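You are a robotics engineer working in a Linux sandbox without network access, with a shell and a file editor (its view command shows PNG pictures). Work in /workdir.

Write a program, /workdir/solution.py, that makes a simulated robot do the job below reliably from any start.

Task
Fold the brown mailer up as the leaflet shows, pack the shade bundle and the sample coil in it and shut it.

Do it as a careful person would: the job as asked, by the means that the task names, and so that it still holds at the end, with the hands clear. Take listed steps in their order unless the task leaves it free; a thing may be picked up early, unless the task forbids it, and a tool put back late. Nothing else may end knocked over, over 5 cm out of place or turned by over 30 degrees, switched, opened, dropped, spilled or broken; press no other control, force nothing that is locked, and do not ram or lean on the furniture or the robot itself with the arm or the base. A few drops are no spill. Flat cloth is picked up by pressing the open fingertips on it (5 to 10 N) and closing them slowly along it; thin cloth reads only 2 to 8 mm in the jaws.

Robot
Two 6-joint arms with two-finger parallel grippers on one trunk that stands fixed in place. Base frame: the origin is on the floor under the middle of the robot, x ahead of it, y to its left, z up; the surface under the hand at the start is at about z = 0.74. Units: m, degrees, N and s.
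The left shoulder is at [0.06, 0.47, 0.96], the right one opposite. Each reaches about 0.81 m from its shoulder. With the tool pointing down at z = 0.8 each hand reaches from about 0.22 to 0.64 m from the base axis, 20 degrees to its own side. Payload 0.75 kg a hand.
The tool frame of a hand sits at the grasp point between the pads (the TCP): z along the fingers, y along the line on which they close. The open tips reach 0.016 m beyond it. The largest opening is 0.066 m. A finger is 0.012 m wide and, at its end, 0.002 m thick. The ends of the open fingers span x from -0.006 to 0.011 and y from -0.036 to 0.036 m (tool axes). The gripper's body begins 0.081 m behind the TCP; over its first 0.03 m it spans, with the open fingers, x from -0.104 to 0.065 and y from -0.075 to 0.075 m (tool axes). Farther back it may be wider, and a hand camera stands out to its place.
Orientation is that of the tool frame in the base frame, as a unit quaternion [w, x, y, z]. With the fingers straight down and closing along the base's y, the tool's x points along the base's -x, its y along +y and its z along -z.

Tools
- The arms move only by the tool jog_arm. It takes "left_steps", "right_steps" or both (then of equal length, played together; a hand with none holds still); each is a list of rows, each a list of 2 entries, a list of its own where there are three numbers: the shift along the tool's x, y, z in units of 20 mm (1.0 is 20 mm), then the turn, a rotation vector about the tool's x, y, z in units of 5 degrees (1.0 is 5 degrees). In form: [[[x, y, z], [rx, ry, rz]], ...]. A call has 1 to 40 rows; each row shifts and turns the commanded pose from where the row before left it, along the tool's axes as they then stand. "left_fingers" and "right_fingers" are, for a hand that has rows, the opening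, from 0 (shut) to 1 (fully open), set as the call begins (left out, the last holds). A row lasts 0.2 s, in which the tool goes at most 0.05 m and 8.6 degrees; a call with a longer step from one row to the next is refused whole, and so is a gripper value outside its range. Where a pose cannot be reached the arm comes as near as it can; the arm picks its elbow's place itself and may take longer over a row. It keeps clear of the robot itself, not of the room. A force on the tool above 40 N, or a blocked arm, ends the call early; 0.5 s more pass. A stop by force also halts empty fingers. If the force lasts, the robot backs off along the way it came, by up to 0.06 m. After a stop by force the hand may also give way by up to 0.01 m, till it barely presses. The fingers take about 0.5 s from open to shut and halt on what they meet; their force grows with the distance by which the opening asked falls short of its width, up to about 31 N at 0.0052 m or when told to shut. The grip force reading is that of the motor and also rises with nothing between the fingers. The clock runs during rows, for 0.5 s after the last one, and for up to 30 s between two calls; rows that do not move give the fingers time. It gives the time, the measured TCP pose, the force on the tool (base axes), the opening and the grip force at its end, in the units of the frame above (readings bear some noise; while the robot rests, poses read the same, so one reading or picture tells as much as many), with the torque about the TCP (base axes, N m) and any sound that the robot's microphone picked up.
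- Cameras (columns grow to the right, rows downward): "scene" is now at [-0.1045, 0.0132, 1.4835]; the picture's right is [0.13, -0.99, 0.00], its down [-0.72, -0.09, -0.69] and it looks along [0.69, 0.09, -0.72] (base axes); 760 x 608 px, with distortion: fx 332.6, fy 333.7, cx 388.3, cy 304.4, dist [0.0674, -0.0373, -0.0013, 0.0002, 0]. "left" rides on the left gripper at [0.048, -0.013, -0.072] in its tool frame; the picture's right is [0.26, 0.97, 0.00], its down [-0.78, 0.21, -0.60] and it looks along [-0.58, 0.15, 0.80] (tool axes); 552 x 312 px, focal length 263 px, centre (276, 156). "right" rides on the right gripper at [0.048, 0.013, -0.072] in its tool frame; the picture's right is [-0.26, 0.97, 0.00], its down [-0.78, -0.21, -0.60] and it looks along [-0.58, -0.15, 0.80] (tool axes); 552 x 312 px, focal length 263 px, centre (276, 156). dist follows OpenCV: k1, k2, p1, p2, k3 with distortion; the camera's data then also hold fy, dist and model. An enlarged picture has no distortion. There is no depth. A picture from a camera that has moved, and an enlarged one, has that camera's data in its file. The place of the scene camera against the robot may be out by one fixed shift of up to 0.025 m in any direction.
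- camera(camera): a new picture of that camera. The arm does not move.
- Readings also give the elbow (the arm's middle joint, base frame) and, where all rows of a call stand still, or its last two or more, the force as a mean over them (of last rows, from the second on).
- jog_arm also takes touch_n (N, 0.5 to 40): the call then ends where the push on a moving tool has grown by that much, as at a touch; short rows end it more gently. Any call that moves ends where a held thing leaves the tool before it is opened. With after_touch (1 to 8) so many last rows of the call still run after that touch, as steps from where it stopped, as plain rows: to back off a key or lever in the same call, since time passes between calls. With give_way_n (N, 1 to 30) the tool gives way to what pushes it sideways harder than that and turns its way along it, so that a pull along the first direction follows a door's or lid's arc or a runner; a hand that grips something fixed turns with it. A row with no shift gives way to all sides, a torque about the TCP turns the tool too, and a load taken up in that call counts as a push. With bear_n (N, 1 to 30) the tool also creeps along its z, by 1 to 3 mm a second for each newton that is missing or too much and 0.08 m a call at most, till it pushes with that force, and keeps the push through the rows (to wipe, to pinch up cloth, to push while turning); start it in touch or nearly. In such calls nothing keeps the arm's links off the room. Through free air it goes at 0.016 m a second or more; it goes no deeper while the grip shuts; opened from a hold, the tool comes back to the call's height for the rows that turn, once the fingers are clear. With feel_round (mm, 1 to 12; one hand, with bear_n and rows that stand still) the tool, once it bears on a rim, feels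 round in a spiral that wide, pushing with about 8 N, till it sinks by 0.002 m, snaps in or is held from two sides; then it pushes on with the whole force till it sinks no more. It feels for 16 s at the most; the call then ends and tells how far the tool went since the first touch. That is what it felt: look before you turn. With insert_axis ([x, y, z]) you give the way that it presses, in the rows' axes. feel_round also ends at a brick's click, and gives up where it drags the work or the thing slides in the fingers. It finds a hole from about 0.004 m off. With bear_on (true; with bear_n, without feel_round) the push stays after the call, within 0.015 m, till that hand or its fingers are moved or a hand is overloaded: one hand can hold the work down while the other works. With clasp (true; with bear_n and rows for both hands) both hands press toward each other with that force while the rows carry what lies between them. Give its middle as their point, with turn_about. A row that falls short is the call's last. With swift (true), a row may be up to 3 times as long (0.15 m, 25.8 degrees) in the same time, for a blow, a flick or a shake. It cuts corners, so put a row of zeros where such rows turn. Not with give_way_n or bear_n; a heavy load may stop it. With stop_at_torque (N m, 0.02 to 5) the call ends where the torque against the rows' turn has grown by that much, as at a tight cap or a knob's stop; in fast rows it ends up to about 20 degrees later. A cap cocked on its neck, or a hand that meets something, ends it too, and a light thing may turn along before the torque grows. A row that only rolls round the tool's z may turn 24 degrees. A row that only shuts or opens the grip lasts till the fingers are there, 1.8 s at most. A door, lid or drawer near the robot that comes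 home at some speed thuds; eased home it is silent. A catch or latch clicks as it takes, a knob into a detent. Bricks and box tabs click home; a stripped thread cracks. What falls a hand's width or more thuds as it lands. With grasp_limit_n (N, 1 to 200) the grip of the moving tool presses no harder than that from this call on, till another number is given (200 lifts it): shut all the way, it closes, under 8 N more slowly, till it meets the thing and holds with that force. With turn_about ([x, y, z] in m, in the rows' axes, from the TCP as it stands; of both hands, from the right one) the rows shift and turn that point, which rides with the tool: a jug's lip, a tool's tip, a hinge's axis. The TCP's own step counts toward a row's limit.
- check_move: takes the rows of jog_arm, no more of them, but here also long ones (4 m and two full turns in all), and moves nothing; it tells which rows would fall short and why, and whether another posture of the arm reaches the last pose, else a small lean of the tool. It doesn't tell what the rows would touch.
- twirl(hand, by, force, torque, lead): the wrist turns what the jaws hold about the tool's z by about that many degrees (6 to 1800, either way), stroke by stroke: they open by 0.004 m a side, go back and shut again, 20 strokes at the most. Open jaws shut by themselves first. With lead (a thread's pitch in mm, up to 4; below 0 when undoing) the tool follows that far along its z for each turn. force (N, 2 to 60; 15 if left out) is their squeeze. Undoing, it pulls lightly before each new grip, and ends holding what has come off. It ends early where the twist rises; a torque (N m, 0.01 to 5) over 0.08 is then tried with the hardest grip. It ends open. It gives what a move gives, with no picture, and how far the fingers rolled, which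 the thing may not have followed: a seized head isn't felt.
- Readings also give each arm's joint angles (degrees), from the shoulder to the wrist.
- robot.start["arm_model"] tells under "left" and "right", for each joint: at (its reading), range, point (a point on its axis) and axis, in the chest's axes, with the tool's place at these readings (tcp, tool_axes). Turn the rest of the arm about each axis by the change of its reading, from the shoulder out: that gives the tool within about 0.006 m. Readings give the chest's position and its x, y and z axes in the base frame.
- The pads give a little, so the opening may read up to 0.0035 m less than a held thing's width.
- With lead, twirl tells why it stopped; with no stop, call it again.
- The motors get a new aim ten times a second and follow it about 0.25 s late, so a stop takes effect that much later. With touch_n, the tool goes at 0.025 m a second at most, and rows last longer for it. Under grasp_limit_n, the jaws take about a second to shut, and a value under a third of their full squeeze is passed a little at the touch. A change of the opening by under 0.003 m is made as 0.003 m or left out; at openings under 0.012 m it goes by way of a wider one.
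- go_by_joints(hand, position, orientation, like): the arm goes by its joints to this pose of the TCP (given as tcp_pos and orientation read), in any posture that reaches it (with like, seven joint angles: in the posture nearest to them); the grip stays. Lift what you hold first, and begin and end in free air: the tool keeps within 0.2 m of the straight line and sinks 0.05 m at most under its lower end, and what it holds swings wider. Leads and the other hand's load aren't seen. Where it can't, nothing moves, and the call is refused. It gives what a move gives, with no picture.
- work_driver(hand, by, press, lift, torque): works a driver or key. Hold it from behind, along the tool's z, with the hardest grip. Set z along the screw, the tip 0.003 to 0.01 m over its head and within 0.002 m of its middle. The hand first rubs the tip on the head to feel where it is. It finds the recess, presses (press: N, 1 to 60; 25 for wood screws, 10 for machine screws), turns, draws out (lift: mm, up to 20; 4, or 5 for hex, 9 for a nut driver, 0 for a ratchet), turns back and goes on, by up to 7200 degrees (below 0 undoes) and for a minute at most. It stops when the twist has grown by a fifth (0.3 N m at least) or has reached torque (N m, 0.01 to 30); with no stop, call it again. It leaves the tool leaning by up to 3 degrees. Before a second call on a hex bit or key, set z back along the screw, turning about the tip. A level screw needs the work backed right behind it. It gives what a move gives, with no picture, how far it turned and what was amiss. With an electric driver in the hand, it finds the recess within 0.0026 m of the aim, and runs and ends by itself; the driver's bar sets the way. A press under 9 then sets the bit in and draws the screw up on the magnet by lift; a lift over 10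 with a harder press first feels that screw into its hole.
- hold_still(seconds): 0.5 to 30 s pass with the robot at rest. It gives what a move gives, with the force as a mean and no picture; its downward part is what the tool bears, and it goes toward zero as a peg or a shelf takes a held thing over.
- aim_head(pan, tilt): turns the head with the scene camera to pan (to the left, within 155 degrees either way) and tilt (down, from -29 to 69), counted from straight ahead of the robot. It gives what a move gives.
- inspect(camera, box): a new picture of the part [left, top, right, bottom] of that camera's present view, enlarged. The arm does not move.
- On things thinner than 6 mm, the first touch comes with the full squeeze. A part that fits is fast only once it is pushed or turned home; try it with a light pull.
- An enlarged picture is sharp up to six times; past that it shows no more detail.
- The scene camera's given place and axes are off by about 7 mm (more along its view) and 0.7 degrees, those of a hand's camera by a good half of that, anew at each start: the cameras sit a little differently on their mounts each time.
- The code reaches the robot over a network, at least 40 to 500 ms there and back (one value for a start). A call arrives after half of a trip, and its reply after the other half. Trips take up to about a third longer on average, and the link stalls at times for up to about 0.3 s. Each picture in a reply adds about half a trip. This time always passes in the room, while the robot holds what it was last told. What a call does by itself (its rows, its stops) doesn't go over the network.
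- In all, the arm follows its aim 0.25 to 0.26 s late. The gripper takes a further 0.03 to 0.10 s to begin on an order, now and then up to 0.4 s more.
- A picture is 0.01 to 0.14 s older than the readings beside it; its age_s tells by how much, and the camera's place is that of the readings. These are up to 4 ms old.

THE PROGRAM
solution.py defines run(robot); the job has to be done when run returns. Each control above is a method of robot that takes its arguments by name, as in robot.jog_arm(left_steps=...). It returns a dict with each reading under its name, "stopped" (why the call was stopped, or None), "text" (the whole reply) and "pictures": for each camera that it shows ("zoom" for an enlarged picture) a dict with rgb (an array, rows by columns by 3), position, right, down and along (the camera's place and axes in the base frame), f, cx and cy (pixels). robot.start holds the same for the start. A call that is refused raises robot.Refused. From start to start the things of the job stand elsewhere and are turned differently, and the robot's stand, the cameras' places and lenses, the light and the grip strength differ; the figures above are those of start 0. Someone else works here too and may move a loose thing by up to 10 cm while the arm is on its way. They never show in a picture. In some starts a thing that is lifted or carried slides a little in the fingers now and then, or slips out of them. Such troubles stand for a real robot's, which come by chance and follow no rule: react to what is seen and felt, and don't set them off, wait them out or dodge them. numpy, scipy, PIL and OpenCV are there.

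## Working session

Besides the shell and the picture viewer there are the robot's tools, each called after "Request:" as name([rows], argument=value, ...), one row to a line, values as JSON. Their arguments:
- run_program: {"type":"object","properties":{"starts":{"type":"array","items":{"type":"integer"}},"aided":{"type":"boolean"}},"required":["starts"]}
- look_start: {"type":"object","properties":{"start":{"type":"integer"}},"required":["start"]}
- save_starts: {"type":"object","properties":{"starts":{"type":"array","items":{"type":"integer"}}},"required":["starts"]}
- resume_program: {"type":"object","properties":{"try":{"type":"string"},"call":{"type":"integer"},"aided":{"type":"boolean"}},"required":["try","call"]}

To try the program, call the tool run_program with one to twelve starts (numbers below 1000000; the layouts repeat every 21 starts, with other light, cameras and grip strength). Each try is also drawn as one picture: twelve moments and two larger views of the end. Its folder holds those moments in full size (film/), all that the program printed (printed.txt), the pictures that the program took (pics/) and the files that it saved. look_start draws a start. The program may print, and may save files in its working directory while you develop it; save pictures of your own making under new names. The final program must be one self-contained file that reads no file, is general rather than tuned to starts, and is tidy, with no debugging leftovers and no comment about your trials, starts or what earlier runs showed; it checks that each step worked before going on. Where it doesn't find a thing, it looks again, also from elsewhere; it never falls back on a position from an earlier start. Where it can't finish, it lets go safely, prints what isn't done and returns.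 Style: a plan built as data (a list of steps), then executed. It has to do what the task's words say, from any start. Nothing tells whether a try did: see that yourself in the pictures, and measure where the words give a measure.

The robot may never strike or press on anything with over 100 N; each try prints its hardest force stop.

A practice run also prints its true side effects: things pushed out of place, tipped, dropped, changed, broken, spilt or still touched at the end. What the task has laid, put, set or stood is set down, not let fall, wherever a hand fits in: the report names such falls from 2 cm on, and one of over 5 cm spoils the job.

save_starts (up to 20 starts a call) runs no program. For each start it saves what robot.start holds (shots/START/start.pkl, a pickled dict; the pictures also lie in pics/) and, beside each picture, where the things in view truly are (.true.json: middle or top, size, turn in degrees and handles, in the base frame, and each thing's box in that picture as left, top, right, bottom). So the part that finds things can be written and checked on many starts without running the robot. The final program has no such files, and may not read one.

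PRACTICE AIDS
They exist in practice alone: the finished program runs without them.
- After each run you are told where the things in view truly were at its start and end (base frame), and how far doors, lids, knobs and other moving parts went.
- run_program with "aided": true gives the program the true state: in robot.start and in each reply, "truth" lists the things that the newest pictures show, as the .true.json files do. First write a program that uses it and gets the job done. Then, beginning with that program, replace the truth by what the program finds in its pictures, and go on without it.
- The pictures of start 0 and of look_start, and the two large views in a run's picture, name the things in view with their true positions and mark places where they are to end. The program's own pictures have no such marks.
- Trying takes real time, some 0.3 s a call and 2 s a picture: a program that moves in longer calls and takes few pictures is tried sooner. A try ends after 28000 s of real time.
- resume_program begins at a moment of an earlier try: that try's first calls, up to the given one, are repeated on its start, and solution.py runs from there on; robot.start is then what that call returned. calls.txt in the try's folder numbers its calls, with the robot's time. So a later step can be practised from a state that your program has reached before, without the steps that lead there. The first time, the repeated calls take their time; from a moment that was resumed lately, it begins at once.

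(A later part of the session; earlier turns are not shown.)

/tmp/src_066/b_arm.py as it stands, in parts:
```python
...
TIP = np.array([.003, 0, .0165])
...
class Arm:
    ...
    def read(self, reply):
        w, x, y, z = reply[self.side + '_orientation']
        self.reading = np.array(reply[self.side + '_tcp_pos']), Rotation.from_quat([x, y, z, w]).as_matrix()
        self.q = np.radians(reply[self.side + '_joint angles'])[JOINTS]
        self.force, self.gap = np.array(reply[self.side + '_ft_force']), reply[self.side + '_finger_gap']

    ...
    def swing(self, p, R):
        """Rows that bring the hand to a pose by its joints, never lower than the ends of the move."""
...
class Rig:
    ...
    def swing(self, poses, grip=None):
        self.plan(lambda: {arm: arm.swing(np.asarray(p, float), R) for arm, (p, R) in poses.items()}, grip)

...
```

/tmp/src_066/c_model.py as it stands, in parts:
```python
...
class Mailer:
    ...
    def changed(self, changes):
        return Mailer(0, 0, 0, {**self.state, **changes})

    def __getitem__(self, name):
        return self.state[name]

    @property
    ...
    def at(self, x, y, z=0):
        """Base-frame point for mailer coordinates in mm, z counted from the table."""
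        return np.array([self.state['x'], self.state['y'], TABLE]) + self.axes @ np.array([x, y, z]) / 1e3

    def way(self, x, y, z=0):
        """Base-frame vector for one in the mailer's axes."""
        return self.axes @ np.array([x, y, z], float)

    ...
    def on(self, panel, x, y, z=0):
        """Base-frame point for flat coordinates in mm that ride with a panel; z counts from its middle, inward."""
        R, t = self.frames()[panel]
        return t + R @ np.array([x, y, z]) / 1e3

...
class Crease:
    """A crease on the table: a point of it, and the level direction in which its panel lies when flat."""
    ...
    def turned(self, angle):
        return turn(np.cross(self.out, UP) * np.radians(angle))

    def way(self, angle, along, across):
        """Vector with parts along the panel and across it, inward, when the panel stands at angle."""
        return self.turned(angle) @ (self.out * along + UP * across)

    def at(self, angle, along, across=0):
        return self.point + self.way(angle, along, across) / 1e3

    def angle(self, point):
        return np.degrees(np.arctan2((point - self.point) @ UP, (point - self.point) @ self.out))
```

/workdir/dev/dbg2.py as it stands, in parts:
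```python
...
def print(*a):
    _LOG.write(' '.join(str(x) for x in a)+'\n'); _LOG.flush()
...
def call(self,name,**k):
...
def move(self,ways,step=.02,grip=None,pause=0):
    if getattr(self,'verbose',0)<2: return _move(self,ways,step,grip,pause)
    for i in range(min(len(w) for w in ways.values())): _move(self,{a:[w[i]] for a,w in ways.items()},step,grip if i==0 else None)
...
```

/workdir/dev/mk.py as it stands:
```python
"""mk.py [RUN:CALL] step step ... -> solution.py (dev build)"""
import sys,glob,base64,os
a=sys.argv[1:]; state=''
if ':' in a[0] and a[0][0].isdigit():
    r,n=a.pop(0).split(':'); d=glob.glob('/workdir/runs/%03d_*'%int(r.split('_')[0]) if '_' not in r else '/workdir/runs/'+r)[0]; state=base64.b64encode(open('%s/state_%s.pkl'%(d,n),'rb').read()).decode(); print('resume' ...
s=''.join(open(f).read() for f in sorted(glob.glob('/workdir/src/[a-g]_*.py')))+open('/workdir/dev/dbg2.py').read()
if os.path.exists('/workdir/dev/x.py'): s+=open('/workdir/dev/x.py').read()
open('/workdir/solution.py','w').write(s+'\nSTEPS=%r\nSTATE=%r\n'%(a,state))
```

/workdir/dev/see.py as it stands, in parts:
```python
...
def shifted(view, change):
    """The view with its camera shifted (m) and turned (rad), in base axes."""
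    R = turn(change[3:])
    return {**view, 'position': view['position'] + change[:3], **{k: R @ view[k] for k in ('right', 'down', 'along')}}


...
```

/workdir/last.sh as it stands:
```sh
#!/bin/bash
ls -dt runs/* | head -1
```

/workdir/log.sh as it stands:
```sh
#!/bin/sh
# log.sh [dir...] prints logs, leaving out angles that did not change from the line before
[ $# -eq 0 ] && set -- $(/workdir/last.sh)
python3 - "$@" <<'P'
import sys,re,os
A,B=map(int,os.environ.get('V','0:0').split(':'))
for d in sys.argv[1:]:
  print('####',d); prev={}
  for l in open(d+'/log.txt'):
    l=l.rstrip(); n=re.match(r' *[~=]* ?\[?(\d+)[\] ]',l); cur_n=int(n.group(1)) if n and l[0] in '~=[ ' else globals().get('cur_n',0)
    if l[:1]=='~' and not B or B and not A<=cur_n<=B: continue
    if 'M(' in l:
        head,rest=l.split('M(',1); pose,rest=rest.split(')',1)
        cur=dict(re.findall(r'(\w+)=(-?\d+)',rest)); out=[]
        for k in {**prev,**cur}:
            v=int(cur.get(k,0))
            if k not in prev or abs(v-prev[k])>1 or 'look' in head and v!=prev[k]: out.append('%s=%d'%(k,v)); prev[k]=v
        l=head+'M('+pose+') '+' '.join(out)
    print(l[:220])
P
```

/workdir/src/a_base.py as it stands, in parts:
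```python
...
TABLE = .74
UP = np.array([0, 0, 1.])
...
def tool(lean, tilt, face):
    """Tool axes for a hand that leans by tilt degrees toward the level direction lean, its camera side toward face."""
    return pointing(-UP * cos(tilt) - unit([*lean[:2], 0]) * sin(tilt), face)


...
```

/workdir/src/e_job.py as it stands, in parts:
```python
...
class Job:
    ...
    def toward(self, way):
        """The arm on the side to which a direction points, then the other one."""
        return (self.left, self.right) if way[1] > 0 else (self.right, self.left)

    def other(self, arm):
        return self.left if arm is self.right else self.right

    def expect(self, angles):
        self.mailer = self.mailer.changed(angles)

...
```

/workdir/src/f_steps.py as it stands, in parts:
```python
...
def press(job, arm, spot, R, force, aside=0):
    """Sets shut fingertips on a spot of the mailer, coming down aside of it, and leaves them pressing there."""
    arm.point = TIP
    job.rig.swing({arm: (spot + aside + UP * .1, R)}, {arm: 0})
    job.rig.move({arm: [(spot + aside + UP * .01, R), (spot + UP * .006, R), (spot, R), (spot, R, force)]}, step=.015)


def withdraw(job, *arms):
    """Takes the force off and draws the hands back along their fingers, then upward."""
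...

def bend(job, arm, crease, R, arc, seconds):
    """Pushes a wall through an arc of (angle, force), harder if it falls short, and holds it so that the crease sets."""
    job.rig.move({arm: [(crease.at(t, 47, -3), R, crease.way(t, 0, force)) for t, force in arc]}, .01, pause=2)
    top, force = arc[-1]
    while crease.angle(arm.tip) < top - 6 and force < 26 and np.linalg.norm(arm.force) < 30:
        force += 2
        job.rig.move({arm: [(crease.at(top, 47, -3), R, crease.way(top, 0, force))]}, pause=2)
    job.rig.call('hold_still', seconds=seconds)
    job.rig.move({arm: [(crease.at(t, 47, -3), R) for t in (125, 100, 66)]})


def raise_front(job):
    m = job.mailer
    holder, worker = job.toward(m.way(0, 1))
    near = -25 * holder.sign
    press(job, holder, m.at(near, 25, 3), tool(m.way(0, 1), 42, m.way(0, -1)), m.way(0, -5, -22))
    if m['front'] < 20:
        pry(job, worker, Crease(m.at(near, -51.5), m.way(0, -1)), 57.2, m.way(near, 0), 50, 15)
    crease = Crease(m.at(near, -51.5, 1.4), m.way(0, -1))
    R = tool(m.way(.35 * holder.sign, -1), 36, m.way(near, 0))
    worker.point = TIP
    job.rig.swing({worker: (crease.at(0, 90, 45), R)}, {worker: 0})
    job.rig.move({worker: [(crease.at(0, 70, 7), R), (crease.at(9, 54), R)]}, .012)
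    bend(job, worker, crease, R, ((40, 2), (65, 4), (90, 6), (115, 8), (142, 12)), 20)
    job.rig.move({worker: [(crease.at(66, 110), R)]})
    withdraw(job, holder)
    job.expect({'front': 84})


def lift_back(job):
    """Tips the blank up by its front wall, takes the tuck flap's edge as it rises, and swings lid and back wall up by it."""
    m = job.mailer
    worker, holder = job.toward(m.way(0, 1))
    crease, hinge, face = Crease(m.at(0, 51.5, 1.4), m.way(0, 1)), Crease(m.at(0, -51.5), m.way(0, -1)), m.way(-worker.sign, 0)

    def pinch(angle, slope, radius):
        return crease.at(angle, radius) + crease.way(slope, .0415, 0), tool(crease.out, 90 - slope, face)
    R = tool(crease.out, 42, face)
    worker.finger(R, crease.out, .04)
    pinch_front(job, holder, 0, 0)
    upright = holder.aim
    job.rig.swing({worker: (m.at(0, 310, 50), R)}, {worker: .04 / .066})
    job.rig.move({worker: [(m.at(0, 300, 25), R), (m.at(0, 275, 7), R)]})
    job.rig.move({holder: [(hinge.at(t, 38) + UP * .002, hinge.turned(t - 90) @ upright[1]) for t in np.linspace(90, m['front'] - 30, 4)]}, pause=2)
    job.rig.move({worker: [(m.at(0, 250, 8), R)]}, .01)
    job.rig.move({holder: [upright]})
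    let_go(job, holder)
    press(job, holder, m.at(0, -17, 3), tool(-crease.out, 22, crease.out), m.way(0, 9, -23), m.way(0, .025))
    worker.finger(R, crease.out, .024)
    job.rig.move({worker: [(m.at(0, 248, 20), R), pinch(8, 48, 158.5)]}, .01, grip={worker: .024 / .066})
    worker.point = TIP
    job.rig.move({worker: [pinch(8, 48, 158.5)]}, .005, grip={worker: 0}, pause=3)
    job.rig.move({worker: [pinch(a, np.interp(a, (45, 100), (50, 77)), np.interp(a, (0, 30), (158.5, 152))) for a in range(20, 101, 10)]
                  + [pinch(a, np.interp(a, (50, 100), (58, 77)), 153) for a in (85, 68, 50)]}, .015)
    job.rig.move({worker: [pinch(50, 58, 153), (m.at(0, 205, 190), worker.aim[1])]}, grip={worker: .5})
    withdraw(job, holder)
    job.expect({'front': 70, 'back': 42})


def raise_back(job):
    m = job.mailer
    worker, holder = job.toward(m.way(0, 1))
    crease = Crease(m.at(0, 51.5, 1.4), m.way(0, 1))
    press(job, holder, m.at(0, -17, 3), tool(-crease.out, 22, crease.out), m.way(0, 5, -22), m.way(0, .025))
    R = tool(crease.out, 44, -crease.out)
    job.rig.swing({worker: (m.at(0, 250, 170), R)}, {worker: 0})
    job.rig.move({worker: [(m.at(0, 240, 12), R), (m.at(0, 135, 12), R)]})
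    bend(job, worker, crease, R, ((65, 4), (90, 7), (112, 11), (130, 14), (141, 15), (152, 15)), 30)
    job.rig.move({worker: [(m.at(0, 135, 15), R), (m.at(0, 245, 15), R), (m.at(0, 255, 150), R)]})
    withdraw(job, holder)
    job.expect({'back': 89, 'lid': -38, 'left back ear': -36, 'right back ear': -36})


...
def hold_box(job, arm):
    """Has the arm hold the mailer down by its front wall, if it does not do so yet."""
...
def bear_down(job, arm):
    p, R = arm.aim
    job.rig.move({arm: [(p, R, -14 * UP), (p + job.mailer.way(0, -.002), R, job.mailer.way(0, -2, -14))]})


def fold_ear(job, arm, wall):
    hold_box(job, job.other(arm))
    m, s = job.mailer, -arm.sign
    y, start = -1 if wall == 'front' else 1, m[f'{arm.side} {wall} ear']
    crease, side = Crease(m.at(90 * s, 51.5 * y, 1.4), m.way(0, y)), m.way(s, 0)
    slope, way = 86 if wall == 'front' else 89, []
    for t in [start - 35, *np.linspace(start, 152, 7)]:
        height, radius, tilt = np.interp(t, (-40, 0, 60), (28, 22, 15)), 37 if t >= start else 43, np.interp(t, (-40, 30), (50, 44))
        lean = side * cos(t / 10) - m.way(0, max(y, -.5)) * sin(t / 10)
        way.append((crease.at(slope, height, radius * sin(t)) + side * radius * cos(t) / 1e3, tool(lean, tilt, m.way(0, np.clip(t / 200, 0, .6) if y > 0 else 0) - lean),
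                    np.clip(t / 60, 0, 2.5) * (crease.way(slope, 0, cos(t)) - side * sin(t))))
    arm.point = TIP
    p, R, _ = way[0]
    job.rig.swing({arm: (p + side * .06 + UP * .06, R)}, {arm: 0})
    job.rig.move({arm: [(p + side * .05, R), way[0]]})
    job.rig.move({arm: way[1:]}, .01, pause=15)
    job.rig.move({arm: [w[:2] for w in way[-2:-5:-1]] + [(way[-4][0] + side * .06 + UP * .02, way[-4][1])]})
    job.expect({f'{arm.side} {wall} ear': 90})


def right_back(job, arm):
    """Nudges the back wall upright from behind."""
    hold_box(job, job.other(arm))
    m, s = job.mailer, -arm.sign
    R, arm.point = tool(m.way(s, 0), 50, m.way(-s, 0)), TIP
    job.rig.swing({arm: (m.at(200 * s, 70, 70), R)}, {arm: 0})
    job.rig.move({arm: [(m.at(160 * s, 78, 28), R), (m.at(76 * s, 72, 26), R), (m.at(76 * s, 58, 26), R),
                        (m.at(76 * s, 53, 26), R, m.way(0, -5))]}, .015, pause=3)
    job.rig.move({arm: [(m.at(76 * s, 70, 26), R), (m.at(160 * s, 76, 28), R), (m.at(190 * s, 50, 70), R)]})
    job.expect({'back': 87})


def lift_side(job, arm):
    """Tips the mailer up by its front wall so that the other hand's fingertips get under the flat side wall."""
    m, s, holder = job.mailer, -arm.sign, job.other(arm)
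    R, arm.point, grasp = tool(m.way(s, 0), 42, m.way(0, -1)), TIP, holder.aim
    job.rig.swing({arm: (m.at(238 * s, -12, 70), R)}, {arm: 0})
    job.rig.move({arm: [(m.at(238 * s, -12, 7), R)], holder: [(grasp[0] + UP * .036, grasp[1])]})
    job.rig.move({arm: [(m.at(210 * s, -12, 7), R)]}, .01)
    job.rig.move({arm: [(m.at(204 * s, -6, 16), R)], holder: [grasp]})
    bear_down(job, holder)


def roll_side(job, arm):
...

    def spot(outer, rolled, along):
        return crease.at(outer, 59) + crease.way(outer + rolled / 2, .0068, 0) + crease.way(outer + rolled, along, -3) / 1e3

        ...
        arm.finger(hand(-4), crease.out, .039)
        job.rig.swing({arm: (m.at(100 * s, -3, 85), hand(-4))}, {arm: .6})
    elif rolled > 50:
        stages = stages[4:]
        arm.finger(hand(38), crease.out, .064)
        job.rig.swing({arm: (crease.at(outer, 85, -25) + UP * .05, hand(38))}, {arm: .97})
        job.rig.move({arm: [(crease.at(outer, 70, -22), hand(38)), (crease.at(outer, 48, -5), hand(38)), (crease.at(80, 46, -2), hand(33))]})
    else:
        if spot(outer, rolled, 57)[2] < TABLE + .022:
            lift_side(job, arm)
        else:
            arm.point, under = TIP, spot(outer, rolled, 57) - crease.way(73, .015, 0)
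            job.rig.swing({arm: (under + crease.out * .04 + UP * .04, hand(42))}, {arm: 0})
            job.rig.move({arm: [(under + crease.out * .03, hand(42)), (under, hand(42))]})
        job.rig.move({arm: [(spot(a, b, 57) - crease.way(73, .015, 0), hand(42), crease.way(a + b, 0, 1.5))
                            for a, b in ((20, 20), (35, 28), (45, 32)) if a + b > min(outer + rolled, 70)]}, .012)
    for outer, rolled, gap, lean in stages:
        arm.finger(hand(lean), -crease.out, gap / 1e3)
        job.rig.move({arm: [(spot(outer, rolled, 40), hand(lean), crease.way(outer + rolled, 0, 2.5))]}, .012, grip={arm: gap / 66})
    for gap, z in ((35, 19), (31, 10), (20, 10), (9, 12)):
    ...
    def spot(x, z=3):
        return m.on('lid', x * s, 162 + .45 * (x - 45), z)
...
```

View /tmp/m.png

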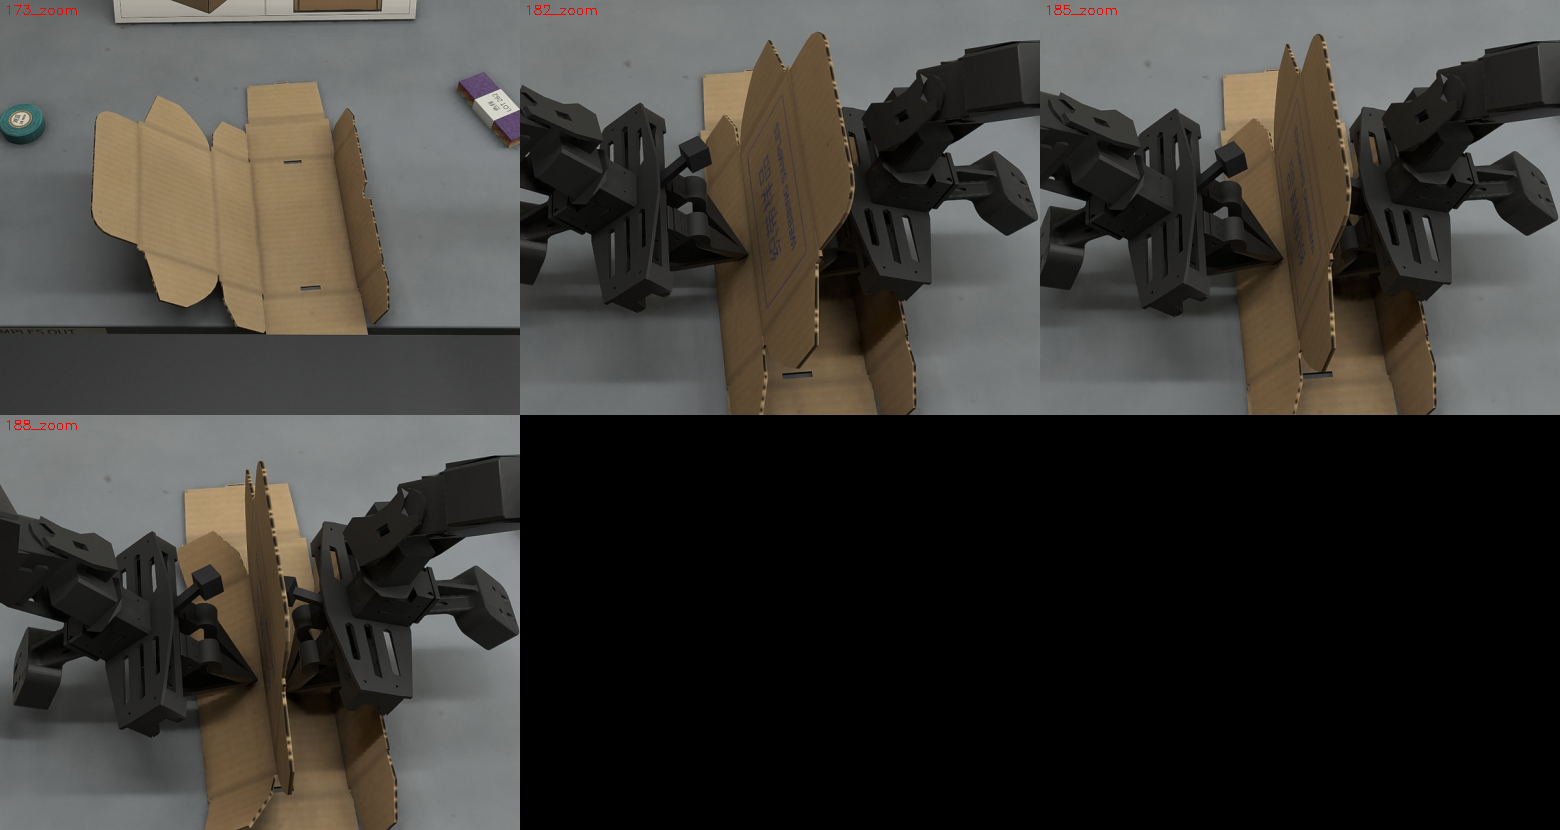

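```bash
cd /workdir && cat >> dev/x.py <<'E'

def rb_test(job):
    m = job.mailer
    worker, holder = job.toward(m.way(0, 1))
    crease = Crease(m.at(0, 51.5, 1.4), m.way(0, 1))
    press(job, holder, m.at(0, -17, 3), tool(-crease.out, 22, crease.out), m.way(0, 5, -22), m.way(0, .025))
    R = tool(crease.out, 44, -crease.out)
    job.rig.swing({worker: (m.at(0, 250, 170), R)}, {worker: 0})
    job.rig.move({worker: [(m.at(0, 240, 12), R), (m.at(0, 135, 12), R)]})
    job.rig.move({worker: [(crease.at(t, 52, -3), R, crease.way(t, 0, force)) for t,force in ((65, 3), (90, 5), (112, 8), (130, 10), (141, 11))]}, .01)
    for t,f in ((147,12),(152,13),(155,14),(158,15),(160,15),(160,16)):
        job.rig.move({worker: [(crease.at(t, 52, -3), R, crease.way(t, 0, f))]}, .01,pause=2); print('   angle',crease.angle(worker.tip).round(1),np.linalg.norm(worker.force).round(1))
        job.rig.call('hold_still',seconds=10); job.rig.move({worker:[(*worker.aim,worker.push)]})
    job.rig.move({worker: [(crease.at(t, 47, -3), R) for t in (125, 100, 66)]})
    job.rig.move({worker: [(m.at(0, 135, 15), R), (m.at(0, 245, 15), R), (m.at(0, 255, 150), R)]})
    withdraw(job, holder)
E
python3 dev/mk.py 080_start11:136 'rb_test!' park look
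```

```text
resume runs/080_start11 136
```

Request:
resume_program(try="runs/080_start11", call=136, aided=true)

```text
start 11: the program ran to its end; ended at 484 s after 28 calls; force stops 0; side effects: none; picture: runs/084_start11/film.png
truly, at the start (base frame, m): brown mailer middle [0.485, 0.015, 0.741], turned 73.0 degrees; shade bundle middle [0.377, -0.266, 0.748], turned 27.0 degrees; brown mailer inside top [0.481, 0.016, 0.743], turned 73.0 degrees; sample coil middle [0.35, 0.295, 0.749], turned -9.0 degrees; brown mailer right lid wing middle [0.361, 0.16, 0.741], turned to 0.0 degrees (shut 90.0, open 0.0); brown mailer right back ear middle [0.441, 0.145, 0.741], turned to 0.0 degrees (shut 90.0, open 0.0); brown mailer right wall top middle [0.53, 0.164, 0.741], turned to -0.0 degrees (shut 90.0, open 0.0); brown mailer right inner wall middle [0.539, 0.195, 0.741], turned to -0.0 degrees (shut 90.0, open 0.0); brown mailer right outer wall middle [0.52, 0.133, 0.741], turned to -0.0 degrees (shut 90.0, open 0.0); brown mailer lid middle [0.331, 0.061, 0.741], turned to -0.0 degrees (shut 90.0, open 0.0); brown mailer back wall middle [0.407, 0.038, 0.741], turned to -0.0 degrees (shut 90.0, open 0.0); brown mailer left back ear middle [0.377, -0.07, 0.741], turned to 0.0 degrees (shut 90.0, open 0.0); brown mailer left lid wing middle [0.302, -0.039, 0.741], turned to 0.0 degrees (shut 90.0, open 0.0); brown mailer tuck flap middle [0.259, 0.082, 0.741], turned to -0.0 degrees (shut 90.0, open 0.0); brown mailer left wall top middle [0.441, -0.134, 0.741], turned to -0.0 degrees (shut 90.0, open 0.0); brown mailer left inner wall middle [0.432, -0.165, 0.741], turned to -0.0 degrees (shut 90.0, open 0.0)
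truly, at the end (base frame, m): brown mailer middle [0.362, -0.049, 0.741], turned 5.0 degrees; shade bundle middle [0.529, -0.299, 0.748], turned 27.0 degrees; brown mailer inside top [0.361, -0.045, 0.743], turned 5.0 degrees; sample coil middle [0.503, 0.299, 0.749], turned -9.0 degrees; brown mailer tuck flap middle [0.351, 0.078, 0.9], turned to 1.3 degrees (shut 90.0, open 0.0); brown mailer front wall middle [0.367, -0.111, 0.769], turned to 68.8 degrees (shut 90.0, open 0.0); brown mailer left front ear middle [0.255, -0.122, 0.767], turned to -7.9 degrees (shut 90.0, open 0.0); brown mailer lid middle [0.355, 0.032, 0.84], turned to -38.8 degrees (shut 90.0, open 0.0); brown mailer right lid wing middle [0.458, 0.041, 0.84], turned to 0.6 degrees (shut 90.0, open 0.0); brown mailer right front ear middle [0.479, -0.104, 0.767], turned to -7.8 degrees (shut 90.0, open 0.0); brown mailer left lid wing middle [0.252, 0.024, 0.84], turned to 0.2 degrees (shut 90.0, open 0.0); brown mailer left outer wall middle [0.239, -0.059, 0.742], turned to 0.1 degrees (shut 90.0, open 0.0); brown mailer back wall middle [0.357, 0.002, 0.771], turned to 90.9 degrees (shut 90.0, open 0.0); brown mailer left back ear middle [0.25, 0.008, 0.77], turned to -41.0 degrees (shut 90.0, open 0.0); brown mailer right outer wall middle [0.484, -0.038, 0.742], turned to 0.0 degrees (shut 90.0, open 0.0); brown mailer right wall top middle [0.517, -0.036, 0.742], turned to 0.0 degrees (shut 90.0, open 0.0)
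truly, parts that move: brown mailer right lid wing turns from 90 (shut) to 0 (open) degrees: 0 at the start, 0 to 0.6 on the way, 0.6 at the end; brown mailer right back ear turns from 90 (shut) to 0 (open) degrees: 0 at the start, -72 to 0.7 on the way, -41 at the end; brown mailer right wall top turns from 90 (shut) to 0 (open) degrees: -0 at the start, -0 to -0 on the way, 0 at the end; brown mailer right inner wall turns from 90 (shut) to 0 (open) degrees: -0 at the start, -0 to -0 on the way, -0 at the end; brown mailer right outer wall turns from 90 (shut) to 0 (open) degrees: -0 at the start, -0 to 0.3 on the way, 0 at the end; brown mailer lid turns from 90 (shut) to 0 (open) degrees: -0 at the start, -73.4 to 0.8 on the way, -38.8 at the end; brown mailer back wall turns from 90 (shut) to 0 (open) degrees: -0 at the start, -0 to 159.1 on the way, 90.9 at the end; brown mailer left back ear turns from 90 (shut) to 0 (open) degrees: 0 at the start, -72 to 0.2 on the way, -41 at the end
```

```bash
cd /workdir && ./log.sh | cut -c1-160 | tail -n +6 | head -40
```

```text
[140] l [ 0 137 11] e[ 0 2 -1] F[-3 3 2] M(361,-47,4.9) B=48
[141] l [-5 15 37] e[-5 2 0] F[-4 15 14] M(361,-47,4.9) B=137 Lid=-43 Lbe=-3 Rbe=-3
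[142] l [-5 11 33] e[-5 1 0] F[-6 18 14] M(361,-48,4.9) B=143 Lid=-53 Lbe=-18 Rbe=-18
   angle 142.7 23.8
[144] l [-4 10 32] e[-4 0 -1] F[-4 14 11] M(361,-48,4.9) B=145 Lid=-56 Lbe=-25 Rbe=-25
[145] l [-5 9 30] e[-5 1 2] F[-5 16 16] M(361,-48,4.9) B=147 Lid=-58 Lbe=-28 Rbe=-28
   angle 146.4 22.7
[147] l [-5 9 29] e[-5 0 1] F[-4 12 13] M(362,-49,4.9) B=149 Lid=-60 Lbe=-35 Rbe=-35
[148] l [-5 8 27] e[-4 0 1] F[-5 14 15] M(362,-49,4.9) B=151 Lid=-64 Lbe=-44 Rbe=-44
   angle 150.4 21.0
[150] l [-5 7 26] e[-4 0 0] F[-4 12 12] M(362,-49,4.9) B=153 Lid=-66 Lbe=-53 Rbe=-53
[151] l [-5 6 25] e[-4 0 1] F[-4 11 14] M(362,-49,4.9) B=156 Lid=-69 Lbe=-60 Rbe=-60
   angle 153.9 18.4
[153] l [-5 6 23] e[-5 -1 0] F[-2 8 12] M(362,-49,4.9) Lid=-71 Lbe=-66 Rbe=-66
[154] l [-5 5 23] e[-4 0 1] F[-3 10 14] M(362,-49,4.9) B=158 Lbe=-69 Rbe=-69
   angle 156.1 17.9
[156] l [-5 5 22] e[-4 -1 0] F[-3 9 14] M(362,-49,4.9) Lid=-73 Lbe=-72 Rbe=-72
[157] l [-5 5 22] e[-4 -1 0] F[-2 8 12] M(362,-49,4.9) 
   angle 156.8 14.6
[159] l [-5 5 22] e[-4 -1 0] F[-2 9 12] M(362,-49,4.6) 
[160] l [-1 75 42] e[ 0 -1 -1] F[ 3 -5 -3] M(362,-49,4.9) B=99 Lid=-39 Lbe=-41 Rbe=-41
[161] l [ 0 258 148] e[ 1 1 -2] F[ 0 0 -4] M(362,-49,4.9) B=91
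[162] r [ -2 -35 133] e[-1 -1 -3] F[ 0 -1 -3] M(362,-49,4.9) 
   saved 162
== park
   saved 163
== look
[164] look M(362,-49,4.9) F=69 T=1
   saved 164
```

```bash
cd /workdir && python3 - <<'E'
s=open('src/f_steps.py').read()
a=s.index('def bend('); b=s.index('def raise_front(')
s=s[:a]+'''def bend(job, arm, crease, R, radius, start, goal):
    """Pushes a wall over past upright, slowly where its ears resist, and holds it there so that the crease sets."""
    def pushed(angle, force):
        return crease.at(angle, radius, -3), R, crease.way(angle, 0, force)
    job.rig.move({arm: [pushed(t, np.interp(t, (40, 141), (2, 11))) for t in np.linspace(start, 141, 5)]}, .01, pause=2)
    for force in range(12, 22):
        if crease.angle(arm.tip) > goal:
            break
        if np.linalg.norm(arm.force) < 26:
            job.rig.move({arm: [pushed(min(crease.angle(arm.tip) + 7, goal + 7), force)]}, .01)
        job.rig.call('hold_still', seconds=8)
    job.rig.call('hold_still', seconds=20)
    job.rig.move({arm: [(crease.at(t, 47, -3), R) for t in (125, 100, 66)]})


'''+s[b:]
s=s.replace("bend(job, worker, crease, R, ((40, 2), (65, 4), (90, 6), (115, 8), (142, 12)), 20)","bend(job, worker, crease, R, 47, 40, 139)")
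s=s.replace("bend(job, worker, crease, R, ((65, 4), (90, 7), (112, 11), (130, 14), (141, 15), (152, 15)), 30)","bend(job, worker, crease, R, 52, 65, 153)")
s=s.replace("[(hinge.at(t, 38) + UP * .002, hinge.turned(t - 90) @ upright[1]) for t in np.linspace(90, m['front'] - 30, 4)]","[(hinge.at(t, 38) + UP * .005, hinge.turned(t - 90) @ upright[1]) for t in (78, 65, 52, 41)]")
old=s[s.index("    job.rig.swing({arm: (m.at(200 * s, 70, 70), R)}, {arm: 0})"):s.index("    job.expect({'back': 87})")]
s=s.replace(old,'''    job.rig.swing({arm: (m.at(200 * s, 70, 70), R)}, {arm: 0})
    job.rig.move({arm: [(m.at(160 * s, 76, 22), R), (m.at(81 * s, 73, 21), R), (m.at(81 * s, 60, 21), R),
                        (m.at(81 * s, 57, 21), R, m.way(-3 * s, -6))]}, .015, pause=20)
    job.rig.move({arm: [(m.at(83 * s, 64, 21), R), (m.at(160 * s, 66, 22), R), (m.at(190 * s, 50, 70), R)]})
''')
s=s.replace('''    job.rig.move({arm: [(m.at(204 * s, -6, 16), R)], holder: [grasp]})
    bear_down(job, holder)
''','''    job.rig.move({arm: [(m.at(204 * s, -6, 16), R)], holder: [grasp]})
    bear_down(job, holder)
    job.mailer = m.shifted(holder.tip - before)
''')
s=s.replace("R, arm.point, grasp = tool(m.way(s, 0), 42, m.way(0, -1)), TIP, holder.aim","R, arm.point, grasp, before = tool(m.way(s, 0), 42, m.way(0, -1)), TIP, holder.aim, holder.tip")
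old=s[s.index("    hold_box(job, job.other(arm))\n    m, s, job.rig.heard = job.mailer"):s.index("    def spot(outer, rolled, along):")]
new='''    hold_box(job, job.other(arm))
    s, job.rig.heard = -arm.sign, ''
    outer, rolled = job.mailer[arm.side + ' outer'], job.mailer[arm.side + ' top'] + job.mailer[arm.side + ' inner']
    flat = job.mailer.on(arm.side + ' inner', 215 * s, 0)[2] < TABLE + .025 and rolled < 50
    if flat:
        lift_side(job, arm)
    m = job.mailer
    crease, face = Crease(m.at(93.3 * s, -3, 1.4), m.way(s, 0)), m.way(0, -1)

'''
s=s.replace(old,new)
s=s.replace('''        if spot(outer, rolled, 57)[2] < TABLE + .022:
            lift_side(job, arm)
        else:
''','''        if not flat:
''')
open('src/f_steps.py','w').write(s)
s=open('src/c_model.py').read()
s=s.replace('''    def __getitem__(self, name):
        return self.state[name]
''','''    def shifted(self, by):
        return self.changed({'x': self['x'] + by[0], 'y': self['y'] + by[1]})

    def __getitem__(self, name):
        return self.state[name]
''')
open('src/c_model.py','w').write(s)
E
python3 dev/fuzz.py 20 lift raise right_back roll| tail -8; python3 dev/mk.py plan
```

```text
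right_back left | tableL=9@right_back+6 
roll_side left |  
roll_side left |  
roll_side left |  
right_back right | tableR=9@right_back+6 
roll_side right |  
roll_side right |  
roll_side right |  
```

```bash
cd /workdir && sed -i 's/R, arm.point = tool(m.way(s, 0), 50, m.way(-s, 0)), TIP/R, arm.point = tool(m.way(s, 0), 48, m.way(-s, 0)), TIP/' src/f_steps.py && python3 dev/mk.py plan
```

```text
(no output)
```

Request:
run_program(starts=[13,14,15,16], aided=true)

```text
start 13: the program ran to its end; ended at 1062 s after 389 calls; force stops 0; side effects: none; picture: runs/085_start13/film.png
truly, at the start (base frame, m): brown mailer middle [0.334, -0.081, 0.741], turned -118.0 degrees; shade bundle middle [0.396, -0.364, 0.748], turned -169.0 degrees; brown mailer inside top [0.338, -0.083, 0.743], turned -118.0 degrees; sample coil middle [0.505, 0.374, 0.749], turned -166.0 degrees; brown mailer right lid wing middle [0.426, -0.248, 0.741], turned to 0.0 degrees (shut 90.0, open 0.0); brown mailer right back ear middle [0.35, -0.218, 0.741], turned to 0.0 degrees (shut 90.0, open 0.0); brown mailer left front ear middle [0.318, 0.056, 0.741], turned to -0.0 degrees (shut 90.0, open 0.0); brown mailer left wall top middle [0.408, 0.056, 0.741], turned to -0.0 degrees (shut 90.0, open 0.0); brown mailer left outer wall middle [0.393, 0.027, 0.741], turned to -0.0 degrees (shut 90.0, open 0.0); brown mailer left inner wall middle [0.424, 0.084, 0.741], turned to -0.0 degrees (shut 90.0, open 0.0); brown mailer lid middle [0.475, -0.157, 0.741], turned to -0.0 degrees (shut 90.0, open 0.0); brown mailer back wall middle [0.405, -0.12, 0.741], turned to -0.0 degrees (shut 90.0, open 0.0); brown mailer right outer wall middle [0.275, -0.189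, 0.741], turned to -0.0 degrees (shut 90.0, open 0.0); brown mailer right wall top middle [0.26, -0.218, 0.741], turned to -0.0 degrees (shut 90.0, open 0.0); brown mailer right inner wall middle [0.244, -0.246, 0.741], turned to -0.0 degrees (shut 90.0, open 0.0); brown mailer front wall middle [0.263, -0.042, 0.741], turned to 0.0 degrees (shut 90.0, open 0.0)
truly, at the end (base frame, m): brown mailer middle [0.361, -0.002, 0.741], turned -90.0 degrees; sample coil middle [0.36, 0.007, 0.769], turned -78.0 degrees; brown mailer right wall top middle [0.36, -0.093, 0.801], turned to 86.7 degrees (shut 90.0, open 0.0); brown mailer left wall top middle [0.362, 0.088, 0.801], turned to 87.3 degrees (shut 90.0, open 0.0); brown mailer right outer wall middle [0.36, -0.096, 0.771], turned to 89.5 degrees (shut 90.0, open 0.0); brown mailer right front ear middle [0.331, -0.092, 0.77], turned to 89.6 degrees (shut 90.0, open 0.0); brown mailer left outer wall middle [0.362, 0.091, 0.771], turned to 89.5 degrees (shut 90.0, open 0.0); brown mailer left front ear middle [0.332, 0.088, 0.77], turned to 89.4 degrees (shut 90.0, open 0.0); brown mailer right inner wall middle [0.36, -0.089, 0.772], turned to 92.6 degrees (shut 90.0, open 0.0); brown mailer left inner wall middle [0.362, 0.084, 0.772], turned to 92.0 degrees (shut 90.0, open 0.0); brown mailer right lid wing middle [0.362, -0.081, 0.777], turned to 99.9 degrees (shut 90.0, open 0.0); brown mailer left lid wing middle [0.363, 0.075, 0.777], turned to 100.8 degrees (shut 90.0, open 0.0); brown mailer lid middle [0.361, -0.002, 0.798], turned to 91.4 degrees (shut 90.0, open 0.0); brown mailer front wall middle [0.309, -0.002, 0.771], turned to 89.2 degrees (shut 90.0, open 0.0); brown mailer tuck flap middle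 [0.312, -0.002, 0.77], turned to 88.2 degrees (shut 90.0, open 0.0); brown mailer back wall middle [0.412, -0.003, 0.771], turned to 91.3 degrees (shut 90.0, open 0.0)
truly, parts that move: brown mailer right lid wing turns from 90 (shut) to 0 (open) degrees: 0 at the start, -11.3 to 172 on the way, 99.9 at the end; brown mailer right back ear turns from 90 (shut) to 0 (open) degrees: 0 at the start, -45.7 to 159.1 on the way, 89.5 at the end; brown mailer left front ear turns from 90 (shut) to 0 (open) degrees: -0 at the start, -14.6 to 153.3 on the way, 89.4 at the end; brown mailer left wall top turns from 90 (shut) to 0 (open) degrees: -0 at the start, -0.1 to 98.8 on the way, 87.3 at the end; brown mailer left outer wall turns from 90 (shut) to 0 (open) degrees: -0 at the start, -0 to 90.3 on the way, 89.5 at the end; brown mailer left inner wall turns from 90 (shut) to 0 (open) degrees: -0 at the start, -0 to 110.6 on the way, 92 at the end; brown mailer lid turns from 90 (shut) to 0 (open) degrees: -0 at the start, -66.2 to 91.4 on the way, 91.4 at the end; brown mailer back wall turns from 90 (shut) to 0 (open) degrees: -0 at the start, -0.6 to 151.2 on the way, 91.3 at the end

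start 14: the program ran to its end; ended at 965 s after 398 calls; force stops 0; side effects: none; picture: runs/085_start14/film.png
truly, at the start (base frame, m): brown mailer middle [0.446, -0.015, 0.741], turned 124.0 degrees; shade bundle middle [0.421, -0.378, 0.748], turned 159.0 degrees; brown mailer inside top [0.442, -0.018, 0.743], turned 124.0 degrees; sample coil middle [0.476, 0.289, 0.749], turned -86.0 degrees; brown mailer lid middle [0.312, -0.105, 0.741], turned to -0.0 degrees (shut 90.0, open 0.0); brown mailer left lid wing middle [0.37, -0.191, 0.741], turned to 0.0 degrees (shut 90.0, open 0.0); brown mailer tuck flap middle [0.25, -0.147, 0.741], turned to -0.0 degrees (shut 90.0, open 0.0); brown mailer back wall middle [0.378, -0.061, 0.741], turned to -0.0 degrees (shut 90.0, open 0.0); brown mailer left back ear middle [0.442, -0.153, 0.741], turned to 0.0 degrees (shut 90.0, open 0.0); brown mailer right inner wall middle [0.341, 0.141, 0.741], turned to 0.0 degrees (shut 90.0, open 0.0); brown mailer right lid wing middle [0.255, -0.019, 0.741], turned to 0.0 degrees (shut 90.0, open 0.0); brown mailer right wall top middle [0.359, 0.114, 0.741], turned to -0.0 degrees (shut 90.0, open 0.0); brown mailer right outer wall middle [0.377, 0.087, 0.741], turned to -0.0 degrees (shut 90.0, open 0.0); brown mailer right back ear middle [0.317, 0.034, 0.741], turned to 0.0 degrees (shut 90.0, open 0.0); brown mailer right front ear middle [0.449, 0.122, 0.741], turned to -0.0 degrees (shut 90.0, open 0.0); brown mailer left outer wall middle [0.514, -0.118, 0.741], turned to -0.0 degrees (shut 90.0, open 0.0)
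truly, at the end (base frame, m): brown mailer middle [0.359, -0.002, 0.741], turned -89.0 degrees; sample coil middle [0.361, 0.002, 0.769], turned 6.0 degrees; brown mailer right wall top middle [0.359, -0.093, 0.801], turned to 89.3 degrees (shut 90.0, open 0.0); brown mailer left wall top middle [0.358, 0.088, 0.801], turned to 87.8 degrees (shut 90.0, open 0.0); brown mailer right outer wall middle [0.36, -0.096, 0.771], turned to 89.5 degrees (shut 90.0, open 0.0); brown mailer right front ear middle [0.33, -0.093, 0.77], turned to 89.4 degrees (shut 90.0, open 0.0); brown mailer right inner wall middle [0.359, -0.089, 0.772], turned to 90.0 degrees (shut 90.0, open 0.0); brown mailer left outer wall middle [0.358, 0.091, 0.771], turned to 89.5 degrees (shut 90.0, open 0.0); brown mailer right lid wing middle [0.36, -0.081, 0.777], turned to 98.9 degrees (shut 90.0, open 0.0); brown mailer left front ear middle [0.328, 0.087, 0.77], turned to 89.4 degrees (shut 90.0, open 0.0); brown mailer left inner wall middle [0.358, 0.084, 0.772], turned to 91.5 degrees (shut 90.0, open 0.0); brown mailer left lid wing middle [0.359, 0.076, 0.777], turned to 99.3 degrees (shut 90.0, open 0.0); brown mailer lid middle [0.359, -0.002, 0.798], turned to 91.4 degrees (shut 90.0, open 0.0); brown mailer front wall middle [0.307, -0.003, 0.771], turned to 89.1 degrees (shut 90.0, open 0.0); brown mailer tuck flap middle [0.31, -0.003, 0.77], turned to 88.2 degrees (shut 90.0, open 0.0); brown mailer back wall middle [0.409, -0.002, 0.771], turned to 91.3 degrees (shut 90.0, open 0.0)
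truly, parts that move: brown mailer lid turns from 90 (shut) to 0 (open) degrees: -0 at the start, -72.6 to 91.4 on the way, 91.4 at the end; brown mailer left lid wing turns from 90 (shut) to 0 (open) degrees: 0 at the start, -0.4 to 172 on the way, 99.3 at the end; brown mailer tuck flap turns from 90 (shut) to 0 (open) degrees: -0 at the start, -0 to 116.1 on the way, 88.2 at the end; brown mailer back wall turns from 90 (shut) to 0 (open) degrees: -0 at the start, -0.6 to 156.8 on the way, 91.3 at the end; brown mailer left back ear turns from 90 (shut) to 0 (open) degrees: 0 at the start, -64.9 to 157.4 on the way, 89.5 at the end; brown mailer right inner wall turns from 90 (shut) to 0 (open) degrees: 0 at the start, 0 to 109.3 on the way, 90 at the end; brown mailer right lid wing turns from 90 (shut) to 0 (open) degrees: 0 at the start, -17.5 to 172 on the way, 98.9 at the end; brown mailer right wall top turns from 90 (shut) to 0 (open) degrees: -0 at the start, -0 to 98.6 on the way, 89.3 at the end

start 15: the program ran to its end; ended at 613 s after 223 calls; force stops 0; side effects: none; picture: runs/085_start15/film.png
truly, at the start (base frame, m): brown mailer middle [0.393, 0.064, 0.741], turned 28.0 degrees; shade bundle middle [0.56, -0.28, 0.748], turned -24.0 degrees; brown mailer inside top [0.391, 0.067, 0.743], turned 28.0 degrees; sample coil middle [0.507, 0.28, 0.749], turned 57.0 degrees; brown mailer back wall middle [0.355, 0.136, 0.741], turned to -0.0 degrees (shut 90.0, open 0.0); brown mailer left front ear middle [0.33, -0.059, 0.741], turned to -0.0 degrees (shut 90.0, open 0.0); brown mailer lid middle [0.318, 0.206, 0.741], turned to -0.0 degrees (shut 90.0, open 0.0); brown mailer right back ear middle [0.456,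 0.186, 0.741], turned to 0.0 degrees (shut 90.0, open 0.0); brown mailer right lid wing middle [0.41, 0.254, 0.741], turned to 0.0 degrees (shut 90.0, open 0.0); brown mailer left outer wall middle [0.284, 0.007, 0.741], turned to -0.0 degrees (shut 90.0, open 0.0); brown mailer left wall top middle [0.255, -0.009, 0.741], turned to -0.0 degrees (shut 90.0, open 0.0); brown mailer right outer wall middle [0.502, 0.121, 0.741], turned to -0.0 degrees (shut 90.0, open 0.0); brown mailer left inner wall middle [0.226, -0.023, 0.741], turned to -0.0 degrees (shut 90.0, open 0.0); brown mailer tuck flap middle [0.283, 0.273, 0.741], turned to -0.0 degrees (shut 90.0, open 0.0); brown mailer front wall middle [0.43, -0.008, 0.741], turned to 0.0 degrees (shut 90.0, open 0.0); brown mailer right wall top middle [0.531, 0.136, 0.741], turned to -0.0 degrees (shut 90.0, open 0.0)
truly, at the end (base frame, m): brown mailer middle [0.352, 0.0, 0.741], turned -92.0 degrees; shade bundle middle [0.56, -0.28, 0.748], turned -24.0 degrees; brown mailer inside top [0.356, 0.0, 0.743], turned -92.0 degrees; sample coil middle [0.507, 0.28, 0.749], turned 57.0 degrees; brown mailer left inner wall middle [0.359, 0.188, 0.743], turned to -0.0 degrees (shut 90.0, open 0.0); brown mailer right wall top middle [0.346, -0.133, 0.789], turned to 41.1 degrees (shut 90.0, open 0.0); brown mailer right inner wall middle [0.347, -0.107, 0.804], turned to 66.3 degrees (shut 90.0, open 0.0); brown mailer right lid wing middle [0.444, -0.107, 0.837], turned to 1.4 degrees (shut 90.0, open 0.0); brown mailer left wall top middle [0.358, 0.156, 0.742], turned to 0.1 degrees (shut 90.0, open 0.0); brown mailer left lid wing middle [0.453, 0.099, 0.836], turned to 0.2 degrees (shut 90.0, open 0.0);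 brown mailer right outer wall middle [0.347, -0.113, 0.763], turned to 47.5 degrees (shut 90.0, open 0.0); brown mailer left front ear middle [0.323, 0.097, 0.771], turned to 74.8 degrees (shut 90.0, open 0.0); brown mailer left outer wall middle [0.357, 0.123, 0.742], turned to 0.7 degrees (shut 90.0, open 0.0); brown mailer right front ear middle [0.317, -0.089, 0.771], turned to 87.8 degrees (shut 90.0, open 0.0); brown mailer right back ear middle [0.383, -0.093, 0.774], turned to 86.2 degrees (shut 90.0, open 0.0); brown mailer left back ear middle [0.39, 0.089, 0.774], turned to 88.5 degrees (shut 90.0, open 0.0)
truly, parts that move: brown mailer back wall turns from 90 (shut) to 0 (open) degrees: -0 at the start, -0.6 to 147.5 on the way, 78.4 at the end; brown mailer left front ear turns from 90 (shut) to 0 (open) degrees: -0 at the start, -17.3 to 166.5 on the way, 74.8 at the end; brown mailer lid turns from 90 (shut) to 0 (open) degrees: -0 at the start, -58.1 to 8.9 on the way, -30.5 at the end; brown mailer right back ear turns from 90 (shut) to 0 (open) degrees: 0 at the start, -30.3 to 155.5 on the way, 86.2 at the end; brown mailer right lid wing turns from 90 (shut) to 0 (open) degrees: 0 at the start, -2.2 to 1.8 on the way, 1.4 at the end; brown mailer left outer wall turns from 90 (shut) to 0 (open) degrees: -0 at the start, -0 to 1 on the way, 0.7 at the end; brown mailer left wall top turns from 90 (shut) to 0 (open) degrees: -0 at the start, -0 to 0.2 on the way, 0.1 at the end; brown mailer right outer wall turns from 90 (shut) to 0 (open) degrees: -0 at the start, -0 to 90.4 on the way, 47.5 at the end

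start 16: the program ran to its end; ended at 1150 s after 428 calls; force stops 2, the hardest at 48 N; side effects: mailer right side is still touched; mail shades does not stay where it was left; mail coil does not stay where it was left; picture: runs/085_start16/film.png
truly, at the start (base frame, m): brown mailer middle [0.428, 0.073, 0.741], turned 89.0 degrees; shade bundle middle [0.321, -0.32, 0.748], turned -51.0 degrees; brown mailer inside top [0.424, 0.073, 0.743], turned 89.0 degrees; sample coil middle [0.399, 0.38, 0.749], turned -148.0 degrees; brown mailer right wall top middle [0.431, 0.228, 0.741], turned to -0.0 degrees (shut 90.0, open 0.0); brown mailer right outer wall middle [0.431, 0.196, 0.741], turned to -0.0 degrees (shut 90.0, open 0.0); brown mailer right inner wall middle [0.432, 0.26, 0.741], turned to -0.0 degrees (shut 90.0, open 0.0); brown mailer right back ear middle [0.351, 0.186, 0.741], turned to 0.0 degrees (shut 90.0, open 0.0); brown mailer right front ear middle [0.51, 0.184, 0.741], turned to -0.0 degrees (shut 90.0, open 0.0); brown mailer right lid wing middle [0.27, 0.179, 0.741], turned to 0.0 degrees (shut 90.0, open 0.0); brown mailer back wall middle [0.347, 0.074, 0.741], turned to -0.0 degrees (shut 90.0, open 0.0); brown mailer front wall middle [0.509, 0.071, 0.741], turned to 0.0 degrees (shut 90.0, open 0.0); brown mailer left back ear middle [0.347, -0.038, 0.741], turned to 0.0 degrees (shut 90.0, open 0.0); brown mailer left inner wall middle [0.425, -0.115, 0.741], turned to -0.0 degrees (shut 90.0, open 0.0); brown mailer left wall top middle [0.426, -0.083, 0.741], turned to -0.0 degrees (shut 90.0, open 0.0); brown mailer left lid wing middle [0.266, -0.028, 0.741], turned to 0.0 degrees (shut 90.0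, open 0.0)
truly, at the end (base frame, m): brown mailer middle [0.311, -0.309, 0.865], turned -162.0 degrees; brown mailer inside top [0.307, -0.31, 0.863], turned -162.0 degrees; sample coil middle [0.318, -0.369, 0.791], turned -29.0 degrees; brown mailer right front ear middle [0.298, -0.351, 0.953], turned to 89.4 degrees (shut 90.0, open 0.0); brown mailer right outer wall middle [0.271, -0.352, 0.944], turned to 89.5 degrees (shut 90.0, open 0.0); brown mailer right inner wall middle [0.274, -0.352, 0.937], turned to 91.6 degrees (shut 90.0, open 0.0); brown mailer right wall top middle [0.273, -0.381, 0.936], turned to 87.7 degrees (shut 90.0, open 0.0); brown mailer front wall middle [0.357, -0.34, 0.883], turned to 90.5 degrees (shut 90.0, open 0.0); brown mailer right lid wing middle [0.257, -0.425, 0.908], turned to 99.8 degrees (shut 90.0, open 0.0); brown mailer back wall middle [0.265, -0.336, 0.838], turned to 90.1 degrees (shut 90.0, open 0.0); brown mailer lid middle [0.273, -0.415, 0.829], turned to 6.7 degrees (shut 90.0, open 0.0); brown mailer tuck flap middle [0.302, -0.472, 0.834], turned to 66.6 degrees (shut 90.0, open 0.0); brown mailer left inner wall middle [0.349, -0.327, 0.784], turned to 89.7 degrees (shut 90.0, open 0.0); brown mailer left outer wall middle [0.352, -0.325, 0.777], turned to 89.5 degrees (shut 90.0, open 0.0)
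truly, parts that move: brown mailer right wall top turns from 90 (shut) to 0 (open) degrees: -0 at the start, -0.1 to 96.1 on the way, 87.7 at the end; brown mailer right outer wall turns from 90 (shut) to 0 (open) degrees: -0 at the start, -0 to 90.4 on the way, 89.5 at the end; brown mailer right inner wall turns from 90 (shut) to 0 (open) degrees: -0 at the start, -0 to 112.1 on the way, 91.6 at the end; brown mailer right back ear turns from 90 (shut) to 0 (open) degrees: 0 at the start, -58 to 155 on the way, 89.4 at the end; brown mailer right front ear turns from 90 (shut) to 0 (open) degrees: -0 at the start, -12.6 to 154 on the way, 89.4 at the end; brown mailer right lid wing turns from 90 (shut) to 0 (open) degrees: 0 at the start, -14.5 to 172 on the way, 99.8 at the end; brown mailer back wall turns from 90 (shut) to 0 (open) degrees: -0 at the start, -0.4 to 154.7 on the way, 90.1 at the end; brown mailer front wall turns from 90 (shut) to 0 (open) degrees: 0 at the start, 0 to 140.9 on the way, 90.5 at the end
```

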